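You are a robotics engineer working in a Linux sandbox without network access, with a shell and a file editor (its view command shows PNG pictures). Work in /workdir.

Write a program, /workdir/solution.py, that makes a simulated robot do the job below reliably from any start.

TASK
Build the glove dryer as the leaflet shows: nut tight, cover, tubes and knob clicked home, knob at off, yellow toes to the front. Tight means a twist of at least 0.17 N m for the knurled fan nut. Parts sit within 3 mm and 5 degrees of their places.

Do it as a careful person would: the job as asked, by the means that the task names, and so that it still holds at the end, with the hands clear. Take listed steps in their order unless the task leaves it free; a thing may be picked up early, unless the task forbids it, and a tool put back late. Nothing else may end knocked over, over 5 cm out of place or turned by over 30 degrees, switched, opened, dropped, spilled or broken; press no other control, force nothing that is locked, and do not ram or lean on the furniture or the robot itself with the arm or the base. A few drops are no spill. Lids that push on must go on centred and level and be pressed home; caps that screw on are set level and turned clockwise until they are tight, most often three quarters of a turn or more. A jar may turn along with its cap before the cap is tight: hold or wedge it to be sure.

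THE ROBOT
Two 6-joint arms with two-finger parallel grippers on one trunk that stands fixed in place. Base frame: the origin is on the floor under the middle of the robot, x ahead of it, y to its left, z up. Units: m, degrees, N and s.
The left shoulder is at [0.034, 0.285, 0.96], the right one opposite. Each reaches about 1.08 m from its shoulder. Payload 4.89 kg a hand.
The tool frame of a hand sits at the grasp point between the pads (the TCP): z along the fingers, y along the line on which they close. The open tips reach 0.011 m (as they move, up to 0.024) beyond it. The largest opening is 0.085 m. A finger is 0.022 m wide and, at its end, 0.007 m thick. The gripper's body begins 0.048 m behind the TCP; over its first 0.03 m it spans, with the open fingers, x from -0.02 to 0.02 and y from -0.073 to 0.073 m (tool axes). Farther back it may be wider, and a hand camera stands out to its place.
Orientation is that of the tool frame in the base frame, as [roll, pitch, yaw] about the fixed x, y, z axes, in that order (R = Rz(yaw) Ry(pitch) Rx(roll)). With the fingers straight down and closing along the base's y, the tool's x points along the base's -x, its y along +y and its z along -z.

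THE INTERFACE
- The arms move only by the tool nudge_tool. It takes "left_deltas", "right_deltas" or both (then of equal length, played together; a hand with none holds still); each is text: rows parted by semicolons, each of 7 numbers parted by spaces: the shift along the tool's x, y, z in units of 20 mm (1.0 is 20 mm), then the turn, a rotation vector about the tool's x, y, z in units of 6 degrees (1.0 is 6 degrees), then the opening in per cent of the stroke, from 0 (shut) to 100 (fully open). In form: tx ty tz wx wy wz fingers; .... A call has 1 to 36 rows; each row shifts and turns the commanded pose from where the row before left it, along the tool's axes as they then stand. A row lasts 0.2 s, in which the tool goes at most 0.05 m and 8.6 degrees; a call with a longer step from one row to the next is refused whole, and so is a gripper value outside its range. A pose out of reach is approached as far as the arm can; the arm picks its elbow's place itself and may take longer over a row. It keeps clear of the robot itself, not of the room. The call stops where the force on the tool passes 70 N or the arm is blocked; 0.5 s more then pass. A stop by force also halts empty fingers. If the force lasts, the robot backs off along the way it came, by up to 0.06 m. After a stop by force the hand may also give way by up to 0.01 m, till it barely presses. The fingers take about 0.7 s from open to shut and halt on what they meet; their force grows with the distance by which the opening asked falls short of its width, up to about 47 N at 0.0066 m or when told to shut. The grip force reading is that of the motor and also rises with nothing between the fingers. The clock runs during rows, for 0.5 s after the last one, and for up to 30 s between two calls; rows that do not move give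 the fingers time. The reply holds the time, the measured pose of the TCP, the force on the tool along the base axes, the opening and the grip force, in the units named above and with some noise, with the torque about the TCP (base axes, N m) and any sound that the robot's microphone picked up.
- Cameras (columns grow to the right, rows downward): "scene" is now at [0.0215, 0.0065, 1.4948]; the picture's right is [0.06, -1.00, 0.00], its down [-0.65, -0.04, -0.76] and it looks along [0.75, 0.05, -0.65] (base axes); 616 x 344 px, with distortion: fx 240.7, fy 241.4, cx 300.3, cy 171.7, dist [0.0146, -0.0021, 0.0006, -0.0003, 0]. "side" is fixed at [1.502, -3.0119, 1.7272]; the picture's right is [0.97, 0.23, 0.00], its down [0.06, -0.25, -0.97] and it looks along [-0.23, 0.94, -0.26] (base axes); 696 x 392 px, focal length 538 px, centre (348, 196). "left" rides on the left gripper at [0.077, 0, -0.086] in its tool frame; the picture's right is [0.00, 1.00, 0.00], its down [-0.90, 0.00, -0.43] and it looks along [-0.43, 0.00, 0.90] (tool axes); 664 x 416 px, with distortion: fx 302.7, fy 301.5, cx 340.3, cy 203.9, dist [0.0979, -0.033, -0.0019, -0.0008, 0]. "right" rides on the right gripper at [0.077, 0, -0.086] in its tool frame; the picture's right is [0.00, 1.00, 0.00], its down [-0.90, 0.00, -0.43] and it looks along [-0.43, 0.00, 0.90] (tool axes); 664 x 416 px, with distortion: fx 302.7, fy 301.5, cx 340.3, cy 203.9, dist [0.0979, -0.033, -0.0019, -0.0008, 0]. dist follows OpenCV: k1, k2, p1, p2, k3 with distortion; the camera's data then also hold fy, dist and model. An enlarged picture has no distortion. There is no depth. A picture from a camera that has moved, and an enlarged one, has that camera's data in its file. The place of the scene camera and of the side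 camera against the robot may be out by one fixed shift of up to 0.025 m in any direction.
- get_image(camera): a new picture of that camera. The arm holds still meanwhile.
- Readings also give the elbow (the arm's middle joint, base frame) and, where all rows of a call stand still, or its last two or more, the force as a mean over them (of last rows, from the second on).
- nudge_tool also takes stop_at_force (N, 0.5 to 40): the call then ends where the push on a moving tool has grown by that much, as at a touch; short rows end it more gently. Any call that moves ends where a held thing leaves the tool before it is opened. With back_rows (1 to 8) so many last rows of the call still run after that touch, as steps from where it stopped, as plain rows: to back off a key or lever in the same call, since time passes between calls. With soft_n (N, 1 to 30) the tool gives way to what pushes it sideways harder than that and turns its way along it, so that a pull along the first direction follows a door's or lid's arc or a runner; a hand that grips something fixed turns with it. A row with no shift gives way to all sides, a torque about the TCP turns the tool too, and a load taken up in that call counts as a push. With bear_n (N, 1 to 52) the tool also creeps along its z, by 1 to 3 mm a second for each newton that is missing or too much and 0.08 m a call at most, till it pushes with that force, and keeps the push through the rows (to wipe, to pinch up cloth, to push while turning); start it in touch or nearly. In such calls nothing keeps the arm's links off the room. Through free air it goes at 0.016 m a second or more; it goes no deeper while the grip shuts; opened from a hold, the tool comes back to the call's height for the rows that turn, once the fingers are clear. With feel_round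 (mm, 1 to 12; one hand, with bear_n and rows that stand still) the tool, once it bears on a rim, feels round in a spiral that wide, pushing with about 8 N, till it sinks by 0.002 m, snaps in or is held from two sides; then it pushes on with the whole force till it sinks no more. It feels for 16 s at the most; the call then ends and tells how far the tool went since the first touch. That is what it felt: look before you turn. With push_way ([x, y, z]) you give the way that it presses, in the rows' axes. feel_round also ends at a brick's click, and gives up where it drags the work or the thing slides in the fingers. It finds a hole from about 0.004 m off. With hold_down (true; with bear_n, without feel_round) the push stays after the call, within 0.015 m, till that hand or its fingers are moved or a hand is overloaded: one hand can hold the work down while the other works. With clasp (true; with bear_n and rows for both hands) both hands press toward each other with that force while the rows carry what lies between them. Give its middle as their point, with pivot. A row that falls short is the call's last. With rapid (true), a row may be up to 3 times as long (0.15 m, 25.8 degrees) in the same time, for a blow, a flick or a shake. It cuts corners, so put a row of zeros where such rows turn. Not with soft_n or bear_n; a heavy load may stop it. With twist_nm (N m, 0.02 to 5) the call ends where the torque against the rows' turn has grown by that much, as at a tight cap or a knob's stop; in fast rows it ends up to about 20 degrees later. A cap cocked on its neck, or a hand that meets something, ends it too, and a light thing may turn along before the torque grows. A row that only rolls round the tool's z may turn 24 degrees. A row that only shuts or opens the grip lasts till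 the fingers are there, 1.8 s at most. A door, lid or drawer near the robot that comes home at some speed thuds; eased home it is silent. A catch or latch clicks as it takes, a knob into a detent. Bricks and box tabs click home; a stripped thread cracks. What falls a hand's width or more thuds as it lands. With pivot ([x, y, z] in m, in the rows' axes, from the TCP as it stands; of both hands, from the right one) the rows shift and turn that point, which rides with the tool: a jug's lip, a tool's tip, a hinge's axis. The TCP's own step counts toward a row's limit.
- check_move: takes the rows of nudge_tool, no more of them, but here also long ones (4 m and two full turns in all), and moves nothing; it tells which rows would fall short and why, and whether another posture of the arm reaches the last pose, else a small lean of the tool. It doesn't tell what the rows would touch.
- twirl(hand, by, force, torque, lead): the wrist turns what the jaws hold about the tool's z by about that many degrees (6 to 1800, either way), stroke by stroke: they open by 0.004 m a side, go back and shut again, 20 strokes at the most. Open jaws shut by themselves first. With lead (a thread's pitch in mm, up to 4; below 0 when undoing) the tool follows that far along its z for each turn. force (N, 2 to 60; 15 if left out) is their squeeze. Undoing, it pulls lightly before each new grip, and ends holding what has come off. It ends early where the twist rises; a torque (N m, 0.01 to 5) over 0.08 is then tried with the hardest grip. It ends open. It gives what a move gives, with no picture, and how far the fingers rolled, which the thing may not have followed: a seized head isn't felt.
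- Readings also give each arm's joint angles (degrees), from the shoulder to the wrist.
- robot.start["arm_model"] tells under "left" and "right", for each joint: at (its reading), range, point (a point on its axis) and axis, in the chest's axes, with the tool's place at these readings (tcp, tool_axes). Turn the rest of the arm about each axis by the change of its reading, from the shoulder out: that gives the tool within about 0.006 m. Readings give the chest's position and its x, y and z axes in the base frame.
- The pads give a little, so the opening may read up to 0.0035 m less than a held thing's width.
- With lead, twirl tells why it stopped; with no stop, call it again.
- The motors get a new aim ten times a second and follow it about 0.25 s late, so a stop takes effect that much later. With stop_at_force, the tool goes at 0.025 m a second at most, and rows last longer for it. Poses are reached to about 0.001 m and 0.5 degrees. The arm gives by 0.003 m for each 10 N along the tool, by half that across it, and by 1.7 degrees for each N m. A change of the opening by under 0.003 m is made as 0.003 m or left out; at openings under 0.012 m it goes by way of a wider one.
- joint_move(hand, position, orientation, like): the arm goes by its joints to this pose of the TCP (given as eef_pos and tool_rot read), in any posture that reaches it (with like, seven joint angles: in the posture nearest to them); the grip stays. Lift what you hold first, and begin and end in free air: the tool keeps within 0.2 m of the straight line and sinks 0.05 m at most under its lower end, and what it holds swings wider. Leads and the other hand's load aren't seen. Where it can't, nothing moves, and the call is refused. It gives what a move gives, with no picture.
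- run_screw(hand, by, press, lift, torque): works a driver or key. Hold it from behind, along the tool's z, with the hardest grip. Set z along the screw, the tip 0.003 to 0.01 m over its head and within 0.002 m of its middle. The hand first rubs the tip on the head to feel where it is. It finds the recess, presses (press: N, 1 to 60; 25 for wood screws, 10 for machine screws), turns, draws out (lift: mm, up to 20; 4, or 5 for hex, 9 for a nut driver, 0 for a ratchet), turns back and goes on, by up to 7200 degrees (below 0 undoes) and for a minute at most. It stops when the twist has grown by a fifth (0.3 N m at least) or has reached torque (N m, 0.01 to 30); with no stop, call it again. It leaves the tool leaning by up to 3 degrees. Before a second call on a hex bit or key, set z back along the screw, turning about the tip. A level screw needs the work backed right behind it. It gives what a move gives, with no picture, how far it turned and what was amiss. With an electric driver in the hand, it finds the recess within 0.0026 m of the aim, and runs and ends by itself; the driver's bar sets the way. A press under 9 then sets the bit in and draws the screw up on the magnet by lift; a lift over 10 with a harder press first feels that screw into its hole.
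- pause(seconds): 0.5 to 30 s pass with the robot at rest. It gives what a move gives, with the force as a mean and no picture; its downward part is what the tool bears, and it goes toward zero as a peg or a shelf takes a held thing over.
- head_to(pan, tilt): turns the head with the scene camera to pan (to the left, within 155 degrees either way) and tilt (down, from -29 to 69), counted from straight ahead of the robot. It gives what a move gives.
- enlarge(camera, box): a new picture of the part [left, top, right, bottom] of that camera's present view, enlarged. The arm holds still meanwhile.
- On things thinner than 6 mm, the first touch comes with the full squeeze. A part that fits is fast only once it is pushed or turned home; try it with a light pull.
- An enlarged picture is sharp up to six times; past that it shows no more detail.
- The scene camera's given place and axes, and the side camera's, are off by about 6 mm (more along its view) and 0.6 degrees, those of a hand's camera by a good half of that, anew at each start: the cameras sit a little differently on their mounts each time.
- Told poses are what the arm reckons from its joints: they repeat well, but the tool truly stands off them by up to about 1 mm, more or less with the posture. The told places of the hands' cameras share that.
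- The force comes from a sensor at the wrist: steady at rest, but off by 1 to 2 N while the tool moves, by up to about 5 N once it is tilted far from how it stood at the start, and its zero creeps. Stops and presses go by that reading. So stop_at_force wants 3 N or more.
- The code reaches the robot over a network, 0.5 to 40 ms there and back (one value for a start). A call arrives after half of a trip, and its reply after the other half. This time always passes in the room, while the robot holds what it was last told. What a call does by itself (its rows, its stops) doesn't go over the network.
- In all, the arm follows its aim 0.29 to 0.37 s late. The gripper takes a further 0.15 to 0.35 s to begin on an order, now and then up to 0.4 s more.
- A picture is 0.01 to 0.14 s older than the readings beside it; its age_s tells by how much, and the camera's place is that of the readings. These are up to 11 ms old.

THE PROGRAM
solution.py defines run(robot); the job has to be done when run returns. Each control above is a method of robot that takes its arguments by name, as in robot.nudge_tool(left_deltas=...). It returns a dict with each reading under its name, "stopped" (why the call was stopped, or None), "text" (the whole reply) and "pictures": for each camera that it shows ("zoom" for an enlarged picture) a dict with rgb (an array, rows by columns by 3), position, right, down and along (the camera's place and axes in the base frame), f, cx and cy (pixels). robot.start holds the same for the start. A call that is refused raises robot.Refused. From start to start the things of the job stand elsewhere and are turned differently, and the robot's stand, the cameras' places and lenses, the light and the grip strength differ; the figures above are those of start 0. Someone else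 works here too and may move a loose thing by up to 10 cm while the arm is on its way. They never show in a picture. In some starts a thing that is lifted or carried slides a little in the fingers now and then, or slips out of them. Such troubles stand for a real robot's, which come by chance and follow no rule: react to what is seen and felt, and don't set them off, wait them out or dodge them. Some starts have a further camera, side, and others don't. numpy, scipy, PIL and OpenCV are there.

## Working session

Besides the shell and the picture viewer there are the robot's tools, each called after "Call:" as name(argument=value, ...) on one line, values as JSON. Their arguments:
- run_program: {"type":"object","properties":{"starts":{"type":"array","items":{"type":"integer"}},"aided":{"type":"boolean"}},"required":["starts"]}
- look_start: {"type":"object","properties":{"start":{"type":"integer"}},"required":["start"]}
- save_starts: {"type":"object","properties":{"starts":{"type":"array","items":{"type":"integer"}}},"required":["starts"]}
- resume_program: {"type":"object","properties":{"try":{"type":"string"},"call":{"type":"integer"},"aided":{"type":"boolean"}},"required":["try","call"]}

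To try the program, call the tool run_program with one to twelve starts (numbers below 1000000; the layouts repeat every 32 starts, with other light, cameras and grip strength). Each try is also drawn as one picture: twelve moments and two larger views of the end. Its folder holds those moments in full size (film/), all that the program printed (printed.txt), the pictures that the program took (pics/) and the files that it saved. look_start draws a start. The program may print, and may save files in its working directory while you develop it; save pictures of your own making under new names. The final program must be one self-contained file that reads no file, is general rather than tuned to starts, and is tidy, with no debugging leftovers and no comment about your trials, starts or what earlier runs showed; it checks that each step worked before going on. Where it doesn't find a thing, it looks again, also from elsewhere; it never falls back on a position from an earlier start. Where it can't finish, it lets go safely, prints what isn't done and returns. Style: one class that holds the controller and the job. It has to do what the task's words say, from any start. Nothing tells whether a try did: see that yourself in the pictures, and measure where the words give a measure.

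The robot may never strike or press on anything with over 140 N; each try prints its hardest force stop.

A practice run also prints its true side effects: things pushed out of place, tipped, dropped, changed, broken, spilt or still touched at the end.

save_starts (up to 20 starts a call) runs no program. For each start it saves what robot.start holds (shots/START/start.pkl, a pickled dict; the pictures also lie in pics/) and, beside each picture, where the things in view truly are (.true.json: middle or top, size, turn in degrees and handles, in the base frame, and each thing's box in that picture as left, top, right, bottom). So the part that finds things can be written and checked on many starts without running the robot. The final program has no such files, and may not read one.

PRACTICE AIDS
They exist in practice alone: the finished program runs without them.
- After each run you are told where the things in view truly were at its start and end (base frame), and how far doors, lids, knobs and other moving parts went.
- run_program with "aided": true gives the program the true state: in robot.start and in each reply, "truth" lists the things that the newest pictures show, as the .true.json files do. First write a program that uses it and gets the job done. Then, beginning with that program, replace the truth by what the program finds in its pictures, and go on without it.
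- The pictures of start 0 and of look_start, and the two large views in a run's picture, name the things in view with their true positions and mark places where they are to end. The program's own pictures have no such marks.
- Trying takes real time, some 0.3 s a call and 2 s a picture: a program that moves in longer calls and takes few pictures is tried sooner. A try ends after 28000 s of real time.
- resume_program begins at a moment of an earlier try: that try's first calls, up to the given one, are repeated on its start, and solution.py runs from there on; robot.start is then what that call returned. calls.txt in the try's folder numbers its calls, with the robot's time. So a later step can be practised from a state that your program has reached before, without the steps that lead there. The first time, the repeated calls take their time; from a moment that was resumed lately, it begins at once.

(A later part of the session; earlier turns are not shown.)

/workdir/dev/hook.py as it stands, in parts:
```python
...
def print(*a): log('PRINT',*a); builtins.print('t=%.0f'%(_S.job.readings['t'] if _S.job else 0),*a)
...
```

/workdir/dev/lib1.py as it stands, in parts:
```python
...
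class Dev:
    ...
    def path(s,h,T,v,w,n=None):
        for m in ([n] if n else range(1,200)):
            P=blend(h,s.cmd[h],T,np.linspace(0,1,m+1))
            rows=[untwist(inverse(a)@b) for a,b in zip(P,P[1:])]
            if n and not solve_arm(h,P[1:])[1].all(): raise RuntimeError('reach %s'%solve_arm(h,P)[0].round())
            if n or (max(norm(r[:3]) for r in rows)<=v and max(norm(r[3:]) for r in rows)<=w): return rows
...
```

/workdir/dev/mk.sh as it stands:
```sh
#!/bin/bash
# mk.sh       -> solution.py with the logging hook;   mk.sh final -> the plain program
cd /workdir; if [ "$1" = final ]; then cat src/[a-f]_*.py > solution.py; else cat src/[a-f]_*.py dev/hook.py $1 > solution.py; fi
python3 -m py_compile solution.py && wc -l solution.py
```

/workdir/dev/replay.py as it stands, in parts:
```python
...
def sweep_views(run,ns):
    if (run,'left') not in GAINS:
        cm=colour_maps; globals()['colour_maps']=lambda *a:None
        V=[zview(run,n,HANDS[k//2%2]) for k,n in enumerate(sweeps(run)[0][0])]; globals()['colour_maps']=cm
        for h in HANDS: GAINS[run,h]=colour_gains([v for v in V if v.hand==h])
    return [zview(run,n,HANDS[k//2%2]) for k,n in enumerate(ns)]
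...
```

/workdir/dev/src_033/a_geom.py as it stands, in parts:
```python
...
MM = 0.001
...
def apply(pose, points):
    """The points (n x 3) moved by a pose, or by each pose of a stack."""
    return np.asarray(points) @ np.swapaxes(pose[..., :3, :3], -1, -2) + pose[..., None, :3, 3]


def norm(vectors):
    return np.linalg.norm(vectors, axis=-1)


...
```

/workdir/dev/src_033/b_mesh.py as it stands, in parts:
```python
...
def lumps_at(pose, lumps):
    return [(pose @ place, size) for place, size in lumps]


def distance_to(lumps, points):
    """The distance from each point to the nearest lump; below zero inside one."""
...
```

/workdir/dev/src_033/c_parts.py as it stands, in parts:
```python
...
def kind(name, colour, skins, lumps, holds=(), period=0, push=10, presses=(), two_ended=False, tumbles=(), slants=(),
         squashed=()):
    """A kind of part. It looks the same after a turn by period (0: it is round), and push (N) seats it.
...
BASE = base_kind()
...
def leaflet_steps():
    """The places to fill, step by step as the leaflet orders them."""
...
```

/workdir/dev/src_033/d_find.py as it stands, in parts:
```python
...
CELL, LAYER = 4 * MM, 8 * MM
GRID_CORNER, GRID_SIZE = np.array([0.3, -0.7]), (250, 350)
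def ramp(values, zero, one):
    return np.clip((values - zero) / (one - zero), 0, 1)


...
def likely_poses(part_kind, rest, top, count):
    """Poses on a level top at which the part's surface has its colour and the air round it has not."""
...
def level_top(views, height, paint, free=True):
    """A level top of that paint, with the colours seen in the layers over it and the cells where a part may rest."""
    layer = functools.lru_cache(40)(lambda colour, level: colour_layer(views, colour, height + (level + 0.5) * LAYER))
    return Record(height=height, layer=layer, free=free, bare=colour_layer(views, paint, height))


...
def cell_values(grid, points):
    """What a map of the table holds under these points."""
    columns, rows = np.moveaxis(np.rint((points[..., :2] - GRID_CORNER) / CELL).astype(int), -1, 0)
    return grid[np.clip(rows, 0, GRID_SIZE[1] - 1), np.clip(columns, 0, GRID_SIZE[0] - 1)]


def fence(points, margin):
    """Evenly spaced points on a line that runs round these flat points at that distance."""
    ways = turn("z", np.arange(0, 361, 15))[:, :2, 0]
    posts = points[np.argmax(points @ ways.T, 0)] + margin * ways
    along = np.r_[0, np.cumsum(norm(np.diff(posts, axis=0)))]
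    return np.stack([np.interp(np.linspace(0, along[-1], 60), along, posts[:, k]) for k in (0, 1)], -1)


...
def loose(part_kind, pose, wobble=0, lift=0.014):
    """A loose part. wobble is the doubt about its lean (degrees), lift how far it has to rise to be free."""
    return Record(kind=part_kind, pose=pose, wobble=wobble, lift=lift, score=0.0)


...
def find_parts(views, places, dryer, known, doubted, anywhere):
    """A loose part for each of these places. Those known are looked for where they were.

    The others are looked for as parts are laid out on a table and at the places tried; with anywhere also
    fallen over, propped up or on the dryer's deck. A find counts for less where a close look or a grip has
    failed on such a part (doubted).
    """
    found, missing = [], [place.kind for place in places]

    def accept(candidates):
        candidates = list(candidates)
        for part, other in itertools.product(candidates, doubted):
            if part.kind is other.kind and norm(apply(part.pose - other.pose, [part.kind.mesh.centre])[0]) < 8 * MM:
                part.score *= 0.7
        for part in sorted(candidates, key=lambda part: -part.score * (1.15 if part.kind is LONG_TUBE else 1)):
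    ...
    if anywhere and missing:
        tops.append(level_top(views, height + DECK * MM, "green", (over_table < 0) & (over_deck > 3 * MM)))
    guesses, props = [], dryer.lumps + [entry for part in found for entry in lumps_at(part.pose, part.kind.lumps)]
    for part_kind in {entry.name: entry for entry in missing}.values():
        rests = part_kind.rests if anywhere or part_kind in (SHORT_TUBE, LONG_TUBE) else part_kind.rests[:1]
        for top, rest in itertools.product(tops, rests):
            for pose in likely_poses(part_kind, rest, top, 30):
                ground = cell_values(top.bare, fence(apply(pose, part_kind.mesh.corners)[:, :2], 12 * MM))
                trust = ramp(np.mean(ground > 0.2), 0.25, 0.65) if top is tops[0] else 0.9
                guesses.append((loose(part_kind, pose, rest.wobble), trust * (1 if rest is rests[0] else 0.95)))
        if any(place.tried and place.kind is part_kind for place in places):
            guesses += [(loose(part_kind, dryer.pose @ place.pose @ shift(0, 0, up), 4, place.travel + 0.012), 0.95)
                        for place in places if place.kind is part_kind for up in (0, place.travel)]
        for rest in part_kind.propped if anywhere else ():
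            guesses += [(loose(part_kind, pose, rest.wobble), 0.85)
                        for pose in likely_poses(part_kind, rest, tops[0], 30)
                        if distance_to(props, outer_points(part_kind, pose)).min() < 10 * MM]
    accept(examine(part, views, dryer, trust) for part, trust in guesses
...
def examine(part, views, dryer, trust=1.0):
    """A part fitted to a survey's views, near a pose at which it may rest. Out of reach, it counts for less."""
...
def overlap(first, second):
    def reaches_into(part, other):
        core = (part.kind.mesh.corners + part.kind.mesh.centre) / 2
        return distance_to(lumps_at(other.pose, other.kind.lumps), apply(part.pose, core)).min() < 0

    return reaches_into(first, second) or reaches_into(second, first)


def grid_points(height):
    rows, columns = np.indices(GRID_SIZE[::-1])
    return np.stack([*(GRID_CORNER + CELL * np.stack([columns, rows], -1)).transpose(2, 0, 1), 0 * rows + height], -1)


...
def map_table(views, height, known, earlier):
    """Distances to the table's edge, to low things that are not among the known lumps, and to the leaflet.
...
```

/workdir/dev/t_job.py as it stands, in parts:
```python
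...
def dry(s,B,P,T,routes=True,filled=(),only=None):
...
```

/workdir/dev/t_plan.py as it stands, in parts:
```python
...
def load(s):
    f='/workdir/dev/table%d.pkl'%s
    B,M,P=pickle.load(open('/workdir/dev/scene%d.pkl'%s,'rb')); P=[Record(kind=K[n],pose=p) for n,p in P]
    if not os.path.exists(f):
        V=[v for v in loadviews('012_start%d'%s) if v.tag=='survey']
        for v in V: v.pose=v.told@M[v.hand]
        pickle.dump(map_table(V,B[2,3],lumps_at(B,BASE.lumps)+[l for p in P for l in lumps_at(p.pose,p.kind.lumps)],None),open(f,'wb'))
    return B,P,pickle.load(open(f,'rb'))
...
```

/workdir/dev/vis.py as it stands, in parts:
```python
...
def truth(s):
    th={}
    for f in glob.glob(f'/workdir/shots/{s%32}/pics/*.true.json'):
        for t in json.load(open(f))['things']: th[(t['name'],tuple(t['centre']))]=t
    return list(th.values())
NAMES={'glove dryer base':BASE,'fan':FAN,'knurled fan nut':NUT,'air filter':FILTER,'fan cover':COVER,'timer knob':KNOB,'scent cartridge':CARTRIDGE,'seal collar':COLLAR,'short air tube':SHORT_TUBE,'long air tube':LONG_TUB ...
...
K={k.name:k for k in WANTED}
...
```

```bash
cd /workdir && cat > dev/b_low.py <<'EOF'
# b_low.py k n : normal find (tag wz) plus the raw scores of the guesses that have little wood round them
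exec(open('/workdir/dev/replay.py').read())
k,n=map(int,sys.argv[1:3]); seen={}
for f in sorted(glob.glob('/workdir/dev/bench/*.cal')): seen[int(f.split('start')[1][:-4])]=f
for s,f in sorted(seen.items(),reverse=True)[k::n]:
    out=f'/workdir/dev/bench/{s}.low'
    if os.path.exists(out): continue
    run=os.path.basename(f)[:-4]; S,B,M=pickle.load(open(f,'rb')); V=sweep_views(run,S[0]); t=time.process_time()
    for v in V: v.pose=v.told@M[v.hand]
    dryer=Record(pose=B,mesh=BASE.mesh,lumps=lumps_at(B,BASE.lumps)); places=[p for st in leaflet_steps() for p in st]
    P=find_parts(V,places,dryer,[],[],False)
    top=level_top(V,B[2,3],'wood',distance_to(dryer.lumps,grid_points(B[2,3]+.01))>.005)
    share=lambda kd,pose:np.mean(cell_values(top.bare,fence(apply(pose,kd.mesh.corners)[:,:2],12*MM))>.2)
    found=[dict(kind=p.kind.name,c=apply(p.pose,[p.kind.mesh.centre])[0],score=p.score,share=share(p.kind,p.pose),pose=p.pose) for p in P]
    low=[]
    for kd in K.values():
        for i,rest in enumerate(kd.rests):
            for pose in likely_poses(kd,rest,top,30):
                sh=share(kd,pose); part=loose(kd,pose,rest.wobble)
                if sh<.6 and not any(overlap(part,q) for q in P):
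                    r=examine(part,V,dryer)
                    if not any(overlap(r,q) for q in P): low.append(dict(kind=kd.name,rest=i,c=apply(r.pose,[kd.mesh.centre])[0],score=r.score,share=sh))
    pickle.dump(dict(run=run,found=found,low=low,t=time.process_time()-t),open(out,'wb'))
EOF
(nohup python3 dev/b_low.py 0 2 > /tmp/low0.log 2>&1 &); (nohup python3 dev/b_low.py 1 2 > /tmp/low1.log 2>&1 &); sleep 570; ls dev/bench/*.low | wc -l; cat /tmp/low?.log
```

```text
28
```

```bash
cd /workdir && cat > dev/b_lowsum.py <<'EOF'
exec(open('/workdir/dev/vis.py').read())
import collections
F=collections.defaultdict(list); T=[]; n=0
for f in glob.glob('/workdir/dev/bench/*.low'):
    s=int(os.path.basename(f).split('.')[0]); d=pickle.load(open(f,'rb')); tr=truth(s); n+=1
    if len(d['found'])<18: print('short',s,len(d['found']))
    for c in d['found']: T.append((c['share'],c['score'],s,c['kind']))
    for c in d['low']:
        right=any(NAMES[t['name']].name==c['kind'] and norm((c['c']-t['centre'])[:2])<.012 for t in tr)
        if right: print('TRUE low',s,c['kind'],c['rest'],'%.2f share %.2f'%(c['score'],c['share']))
        else: F[c['kind']].append((c['score'],s,c['rest'],c['share'],*c['c'][:2]))
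print(n,'scenes; lowest shares of found:',' '.join('%.2f(sc %.2f %d %s)'%t for t in sorted(T)[:12]))
for k,v in F.items(): print('%-12s n/scene %.0f'%(k,len(v)/n),' '.join('%.2f[%d r%d sh%.2f %.2f %.2f]'%g for g in sorted(v)[::-1][:4]))
EOF
sleep 540; python3 dev/b_lowsum.py
```

```text
short 2038 16
TRUE low 2038 filter 0 0.48 share 0.42
TRUE low 2038 collar 0 0.59 share 0.23
TRUE low 2038 collar 1 0.13 share 0.52
short 2009 17
54 scenes; lowest shares of found: 0.57(sc 0.58 1346 long tube) 0.57(sc 0.60 2038 boot nozzle) 0.58(sc 0.53 2038 collar) 0.62(sc 0.60 2019 long tube) 0.62(sc 0.61 3154 cartridge) 0.63(sc 0.56 2034 cartridge) 0.63(sc 0.57 2002 cartridge) 0.63(sc 0.66 2018 long tube) 0.65(sc 0.62 3314 cartridge) 0.65(sc 0.64 3058 cartridge) 0.65(sc 0.70 2029 long tube) 0.67(sc 0.56 3122 cartridge)
fan          n/scene 31 0.26[2023 r1 sh0.55 0.89 -0.68] 0.26[2036 r1 sh0.58 0.93 -0.44] 0.24[2011 r1 sh0.52 0.93 -0.45] 0.24[2009 r1 sh0.57 0.89 -0.68]
fan nut      n/scene 7 0.42[2035 r1 sh0.00 1.08 0.23] 0.42[2038 r1 sh0.38 0.66 0.41] 0.38[2022 r1 sh0.00 1.18 0.02] 0.38[2018 r1 sh0.00 0.99 0.06]
filter       n/scene 19 0.28[2000 r1 sh0.42 1.07 -0.18] 0.24[1375 r1 sh0.55 1.04 0.02] 0.24[2032 r1 sh0.43 1.07 -0.18] 0.23[1344 r1 sh0.42 1.09 -0.09]
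cover        n/scene 21 0.20[2016 r1 sh0.30 1.11 -0.12] 0.20[1375 r1 sh0.53 0.89 -0.49] 0.19[2016 r1 sh0.27 1.11 -0.10] 0.19[2019 r1 sh0.30 1.10 -0.06]
knob         n/scene 23 0.25[1340 r1 sh0.55 1.02 -0.08] 0.23[1363 r1 sh0.55 1.00 0.09] 0.23[2009 r1 sh0.52 0.88 -0.67] 0.22[2023 r1 sh0.48 0.93 -0.64]
collar       n/scene 3 0.24[2035 r1 sh0.25 0.91 -0.66] 0.21[2012 r1 sh0.40 0.91 -0.66] 0.19[2017 r1 sh0.58 0.87 -0.45] 0.19[3314 r1 sh0.23 0.91 -0.66]
short tube   n/scene 22 0.31[1363 r1 sh0.48 1.02 0.18] 0.26[2011 r1 sh0.57 1.13 0.36] 0.26[2003 r1 sh0.43 1.02 0.18] 0.26[2000 r1 sh0.42 1.09 -0.18]
long tube    n/scene 22 0.35[2038 r1 sh0.47 1.12 0.15] 0.34[1363 r1 sh0.47 1.02 0.21] 0.32[1375 r1 sh0.45 1.09 0.21] 0.32[2015 r1 sh0.55 1.13 0.34]
glove nozzle n/scene 1 0.22[2025 r1 sh0.50 0.88 -0.71] 0.21[2008 r1 sh0.52 0.89 -0.70] 0.21[2020 r1 sh0.52 0.88 -0.70] 0.21[3154 r1 sh0.50 0.88 -0.70]
cartridge    n/scene 0 0.13[2003 r2 sh0.00 1.29 0.27] 0.13[1363 r1 sh0.00 1.26 0.25] 0.12[2035 r2 sh0.00 1.30 0.25] 0.12[1363 r2 sh0.00 1.30 0.26]
boot nozzle  n/scene 0 0.17[1340 r1 sh0.00 1.08 -0.06] 0.17[2025 r2 sh0.32 1.29 0.14] 0.12[1342 r2 sh0.07 1.21 -0.01] 0.12[3026 r2 sh0.00 1.30 0.15]
```

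```bash
cd /workdir && python3 - <<'EOF'
p='src/d_find.py'; s=open(p).read()
old='''                trust = ramp(np.mean(ground > 0.2), 0.25, 0.65) if top is tops[0] else 0.9
'''
new='''                trust = max(ramp(np.mean(ground > 0.2), 0.25, 0.65), 0.6 * anywhere) if top is tops[0] else 0.9
'''
assert old in s; s=s.replace(old,new)
old='''    fallen over, propped up or on the dryer's deck. A find counts for less where a close look or a grip has
    failed on such a part (doubted).
'''
new='''    fallen over, propped up, on the dryer's deck or where glare hides the wood. A find counts for less where
    a close look or a grip has failed on such a part (doubted).
'''
assert old in s; s=s.replace(old,new)
open(p,'w').write(s)
EOF
cat dev/t_job.py; cat > /tmp/t5.py <<'EOF'
exec(open('/workdir/dev/t_job.py').read().rsplit("if __name__",1)[0])
exec(open('/workdir/dev/replay.py').read().split('\n',2)[2])
run=sys.argv[1]; s=int(run.split('start')[1])
S,B,M=pickle.load(open(f'/workdir/dev/bench/{run}.cal','rb'))
dryer=Record(pose=B,mesh=BASE.mesh,lumps=lumps_at(B,BASE.lumps)); places=[p for st in leaflet_steps() for p in st]
P=[];T=None
for k in range(3):
    V=sweep_views(run,S[k])
    for v in V: v.pose=v.told@M[v.hand]
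    t=time.process_time(); P=find_parts(V,places,dryer,P,[],k>0)
    T=map_table(V,B[2,3],dryer.lumps+[l for p in P for l in lumps_at(p.pose,p.kind.lumps)],T)
    print(k,len(P),'%.0f s'%(time.process_time()-t),[(p.kind.name,round(float(p.score),2),p.pose[:2,3].round(3).tolist()) for p in P if p.score<.5])
    if len(P)==18: break
im=np.stack([T.leaflet<0,T.edge>0,T.clutter<0],-1).astype(np.uint8)*np.uint8([255,90,255])
for p in P: cv2.circle(im,tuple(((p.pose[:2,3]-GRID_CORNER)/CELL).astype(int).tolist()),3,(255,255,255),-1)
cv2.imwrite('/tmp/map.png',cv2.resize(np.ascontiguousarray(im.transpose(1,0,2)[::-1,::-1]),None,fx=2.5,fy=2.5,interpolation=0))
dry(s,B,P,T)
EOF
python3 /tmp/t5.py 034_start2038
```

```text
exec(open('/workdir/dev/t_plan.py').read().rsplit("if __name__",1)[0])
def job(B,P,T,filled=()):
    j=GloveDryer.__new__(GloveDryer); j.steps=leaflet_steps(); j.places=[p for st in j.steps for p in st]; j.base=B; j.table=T; j.load=None; j.built=BASE.mesh; j.cover=j.places[3]; j.slides=[np.zeros(3)]
    j.parts=P
    for p,f in zip(j.places,filled): p.filled=f
    return j
def settle_on(B,k,p):
    p=p.copy(); p[2,3]+=B[2,3]-apply(p,k.mesh.corners)[:,2].min(); return loose(k,p)
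def loadany(a):
    if '_' not in a:
        B,P,T=load(int(a)); return B,[settle_on(B,p.kind,p.pose) for p in P],T
    d=pickle.load(open(sorted(glob.glob('/workdir/runs/%s/v/state*.pkl'%a))[0],'rb')); return d['base'],[loose(K[n],p) for n,p in d['parts']],d.get('table') or pickle.load(open('/workdir/runs/%s/v/%s'%(a,d['tablefile']),'rb'))
def dry(s,B,P,T,routes=True,filled=(),only=None):
    j=job(B,P,T,filled)
    aim={h:as_right_arm(h,PARKED) for h in HANDS}; out=[]; t=time.process_time(); n=0
    for step in j.steps:
        for _ in range(16):
            if all(p.filled for p in step): break
            j.cover.fast=j.cover.filled; t0=time.process_time(); legs=j.needed_slide(step)
            if legs:
                out.append('SLIDE %s after %d (%.0fs)'%(np.round(legs,3).tolist(),sum(p.filled for p in j.places),time.process_time()-t0)); j.slides+=legs; B=j.base=shift(*sum(legs))@j.base; continue
            try: m=j.next_move(step)
            except Setback as e:
                pl=j.most_hemmed_in([q for q in step if not q.filled]); c=[p for p in j.parts if p.kind is pl.kind]
                out.append('\n  FAIL %s site %.1f %s\n'%(pl.kind.name,site_options(j.scene(),pl,B).costs.min(),[(apply(p.pose,[p.kind.mesh.centre])[0,:2].round(2),round(heading(p.pose[:3,2 if 80<lean(p.pose)<100 else 0])),round(options(j.scene(p),p.kind,p.pose[None]).costs.min(),1)) for p in c])); pl.filled=True
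                if c: j.forget(c[0])
                continue
            a,b=m.start@m.grip.pose,m.end@m.grip.pose; k=m.part.kind; back=shift(0,0,-m.grip.back); n+=1; rr=''
            sc=j.scene(m.part); ca=tool_costs(sc,m.hand,a[None],[m.grip],.014)[0]; cb=tool_costs(sc,m.hand,b[None],[m.grip],m.place.travel+.005 if m.place else .014)[0]
            if routes:
                r1=plan_route(j.scene(),m.hand,aim[m.hand],a@back,m.grip.width+PLAY,[]); cg=outer_points(k,inverse(m.grip.pose)); tr=m.place.travel if m.place else .004
                hv=raised(m.hand,b,b[2,3]+tr+.035); r2=plan_route(sc,m.hand,raised(m.hand,a,a[2,3]+.014),hv,m.grip.width,cg); r3=plan_route(sc,m.hand,hv,shift(0,0,tr+.004)@b,m.grip.width,cg)
                r4=plan_route(j.scene(m.part,filled=[m.place] if m.place else []),m.hand,b@back,as_right_arm(m.hand,PARKED),m.grip.width+PLAY,[])
                rr=''.join(' R%d:%.0f/%.1f'%(i,r.room*1e3,r.cost) for i,r in enumerate((r1,r2,r3,r4)) if r.room<.002 or r.cost>6)
                aim={h:as_right_arm(h,PARKED) for h in HANDS}; aim[m.hand]=b@back
            if not m.place or rr or max(ca,cb)>3 or m.grip.penalty>0: out.append('%s%s w%.0f %s%.0f:%.0f>%.0f:%.0f%s'%(k.name[-3:] if k is NUT else k.name[:4],'' if m.place else '~' if lean(m.end)<1 or lean(m.end)>179 else '_',m.grip.width*1e3,m.hand[0].upper(),180-lean(a),ca,180-lean(b),cb,rr))
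            j.forget(m.part)
            if m.place: m.place.filled=True
            else: j.parts.append(loose(k,m.end))
    if len(j.slides)>1: out.append('BACK %s'%bool(best_hold(j.scene(empty=j.cover),COVER,COVER.grips,[j.base@j.cover.pose],0)))
    print(s,'moves',n,'t %.0f'%(time.process_time()-t),', '.join(out),flush=True)
if __name__=='__main__':
    for s in sys.argv[1:]: dry(s,*loadany(s))
0 16 17 s [('short tube', 0.46, [1.007, 0.14])]
1 18 11 s [('knob', 0.49, [0.663, -0.028]), ('short tube', 0.44, [1.007, 0.14]), ('filter', 0.44, [0.773, 0.375]), ('collar', 0.37, [0.681, 0.423])]
2038 moves 21 t 63 filt w58 L20:5>20:0, cart w16 R40:7>40:2, long_ w36 L0:0>0:0, boot~ w43 R0:0>0:0, boot~ w43 L0:2>0:0
```

View /tmp/map.png

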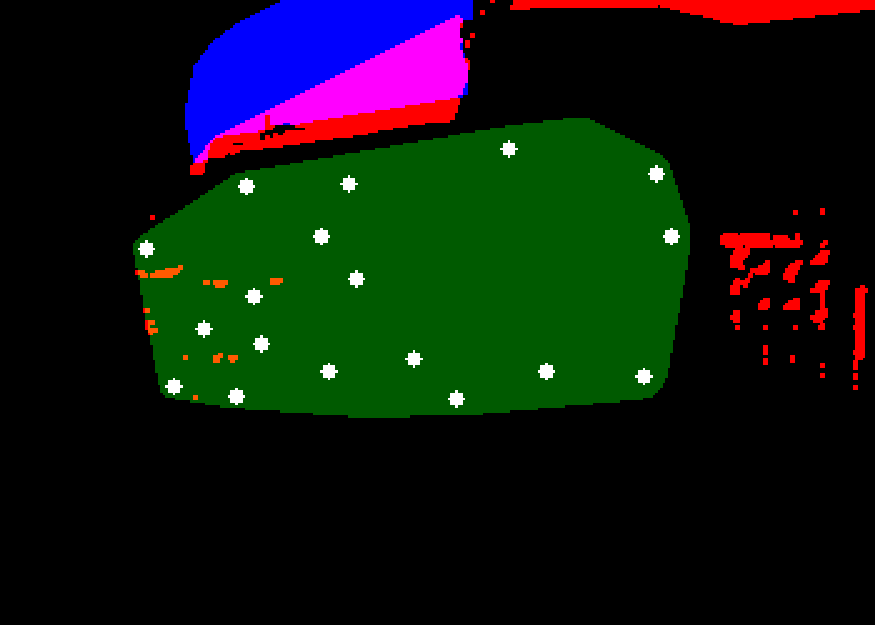

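```bash
cd /workdir && awk 'length>120 {print FILENAME": "FNR}' src/*.py; for i in $(seq 1 55); do pgrep -f b_low.py >/dev/null || break; sleep 10; done; python3 dev/b_lowsum.py; dev/mk.sh final && cp solution.py dev/cand_035.py && rm -rf dev/src_035 && cp -r src dev/src_035
```

```text
short 2038 16
TRUE low 2038 filter 0 0.48 share 0.42
TRUE low 2038 collar 0 0.59 share 0.23
TRUE low 2038 collar 1 0.13 share 0.52
short 2009 17
92 scenes; lowest shares of found: 0.57(sc 0.58 1346 long tube) 0.57(sc 0.60 2038 boot nozzle) 0.58(sc 0.53 2038 collar) 0.62(sc 0.60 2019 long tube) 0.62(sc 0.61 3154 cartridge) 0.63(sc 0.56 2034 cartridge) 0.63(sc 0.57 194 long tube) 0.63(sc 0.57 2002 cartridge) 0.63(sc 0.63 195 long tube) 0.63(sc 0.66 2018 long tube) 0.65(sc 0.57 1298 cartridge) 0.65(sc 0.62 3314 cartridge)
fan          n/scene 30 0.26[2023 r1 sh0.55 0.89 -0.68] 0.26[2036 r1 sh0.58 0.93 -0.44] 0.24[2011 r1 sh0.52 0.93 -0.45] 0.24[2009 r1 sh0.57 0.89 -0.68]
fan nut      n/scene 7 0.42[2035 r1 sh0.00 1.08 0.23] 0.42[2038 r1 sh0.38 0.66 0.41] 0.40[211 r1 sh0.05 1.08 0.23] 0.39[194 r1 sh0.00 0.99 0.06]
filter       n/scene 19 0.28[2000 r1 sh0.42 1.07 -0.18] 0.25[193 r1 sh0.38 1.13 0.19] 0.24[1375 r1 sh0.55 1.04 0.02] 0.24[2032 r1 sh0.43 1.07 -0.18]
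cover        n/scene 20 0.21[195 r1 sh0.30 1.10 -0.07] 0.20[2016 r1 sh0.30 1.11 -0.12] 0.20[188 r1 sh0.27 1.05 -0.11] 0.20[1375 r1 sh0.53 0.89 -0.49]
knob         n/scene 23 0.26[1299 r1 sh0.53 1.00 0.13] 0.25[211 r1 sh0.57 1.00 0.12] 0.25[1340 r1 sh0.55 1.02 -0.08] 0.23[1363 r1 sh0.55 1.00 0.09]
collar       n/scene 3 0.24[2035 r1 sh0.25 0.91 -0.66] 0.22[1332 r1 sh0.57 0.85 -0.45] 0.21[2012 r1 sh0.40 0.91 -0.66] 0.21[211 r1 sh0.50 0.91 -0.66]
short tube   n/scene 22 0.31[1363 r1 sh0.48 1.02 0.18] 0.30[1299 r1 sh0.43 1.02 0.18] 0.26[1339 r1 sh0.43 1.10 0.16] 0.26[1299 r1 sh0.55 1.02 0.28]
long tube    n/scene 22 0.37[1299 r1 sh0.47 1.02 0.21] 0.35[193 r1 sh0.55 1.13 0.23] 0.35[2038 r1 sh0.47 1.12 0.15] 0.34[1363 r1 sh0.47 1.02 0.21]
glove nozzle n/scene 1 0.23[1281 r1 sh0.22 1.06 0.64] 0.22[1317 r1 sh0.53 0.91 -0.64] 0.22[1303 r1 sh0.50 0.88 -0.71] 0.22[2025 r1 sh0.50 0.88 -0.71]
cartridge    n/scene 0 0.13[2003 r2 sh0.00 1.29 0.27] 0.13[1363 r1 sh0.00 1.26 0.25] 0.13[1299 r1 sh0.00 1.28 0.26] 0.13[211 r2 sh0.00 1.30 0.27]
boot nozzle  n/scene 1 0.17[1340 r1 sh0.00 1.08 -0.06] 0.17[2025 r2 sh0.32 1.29 0.14] 0.15[1303 r2 sh0.18 1.27 0.10] 0.14[209 r1 sh0.00 1.21 -0.01]
2167 solution.py
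```

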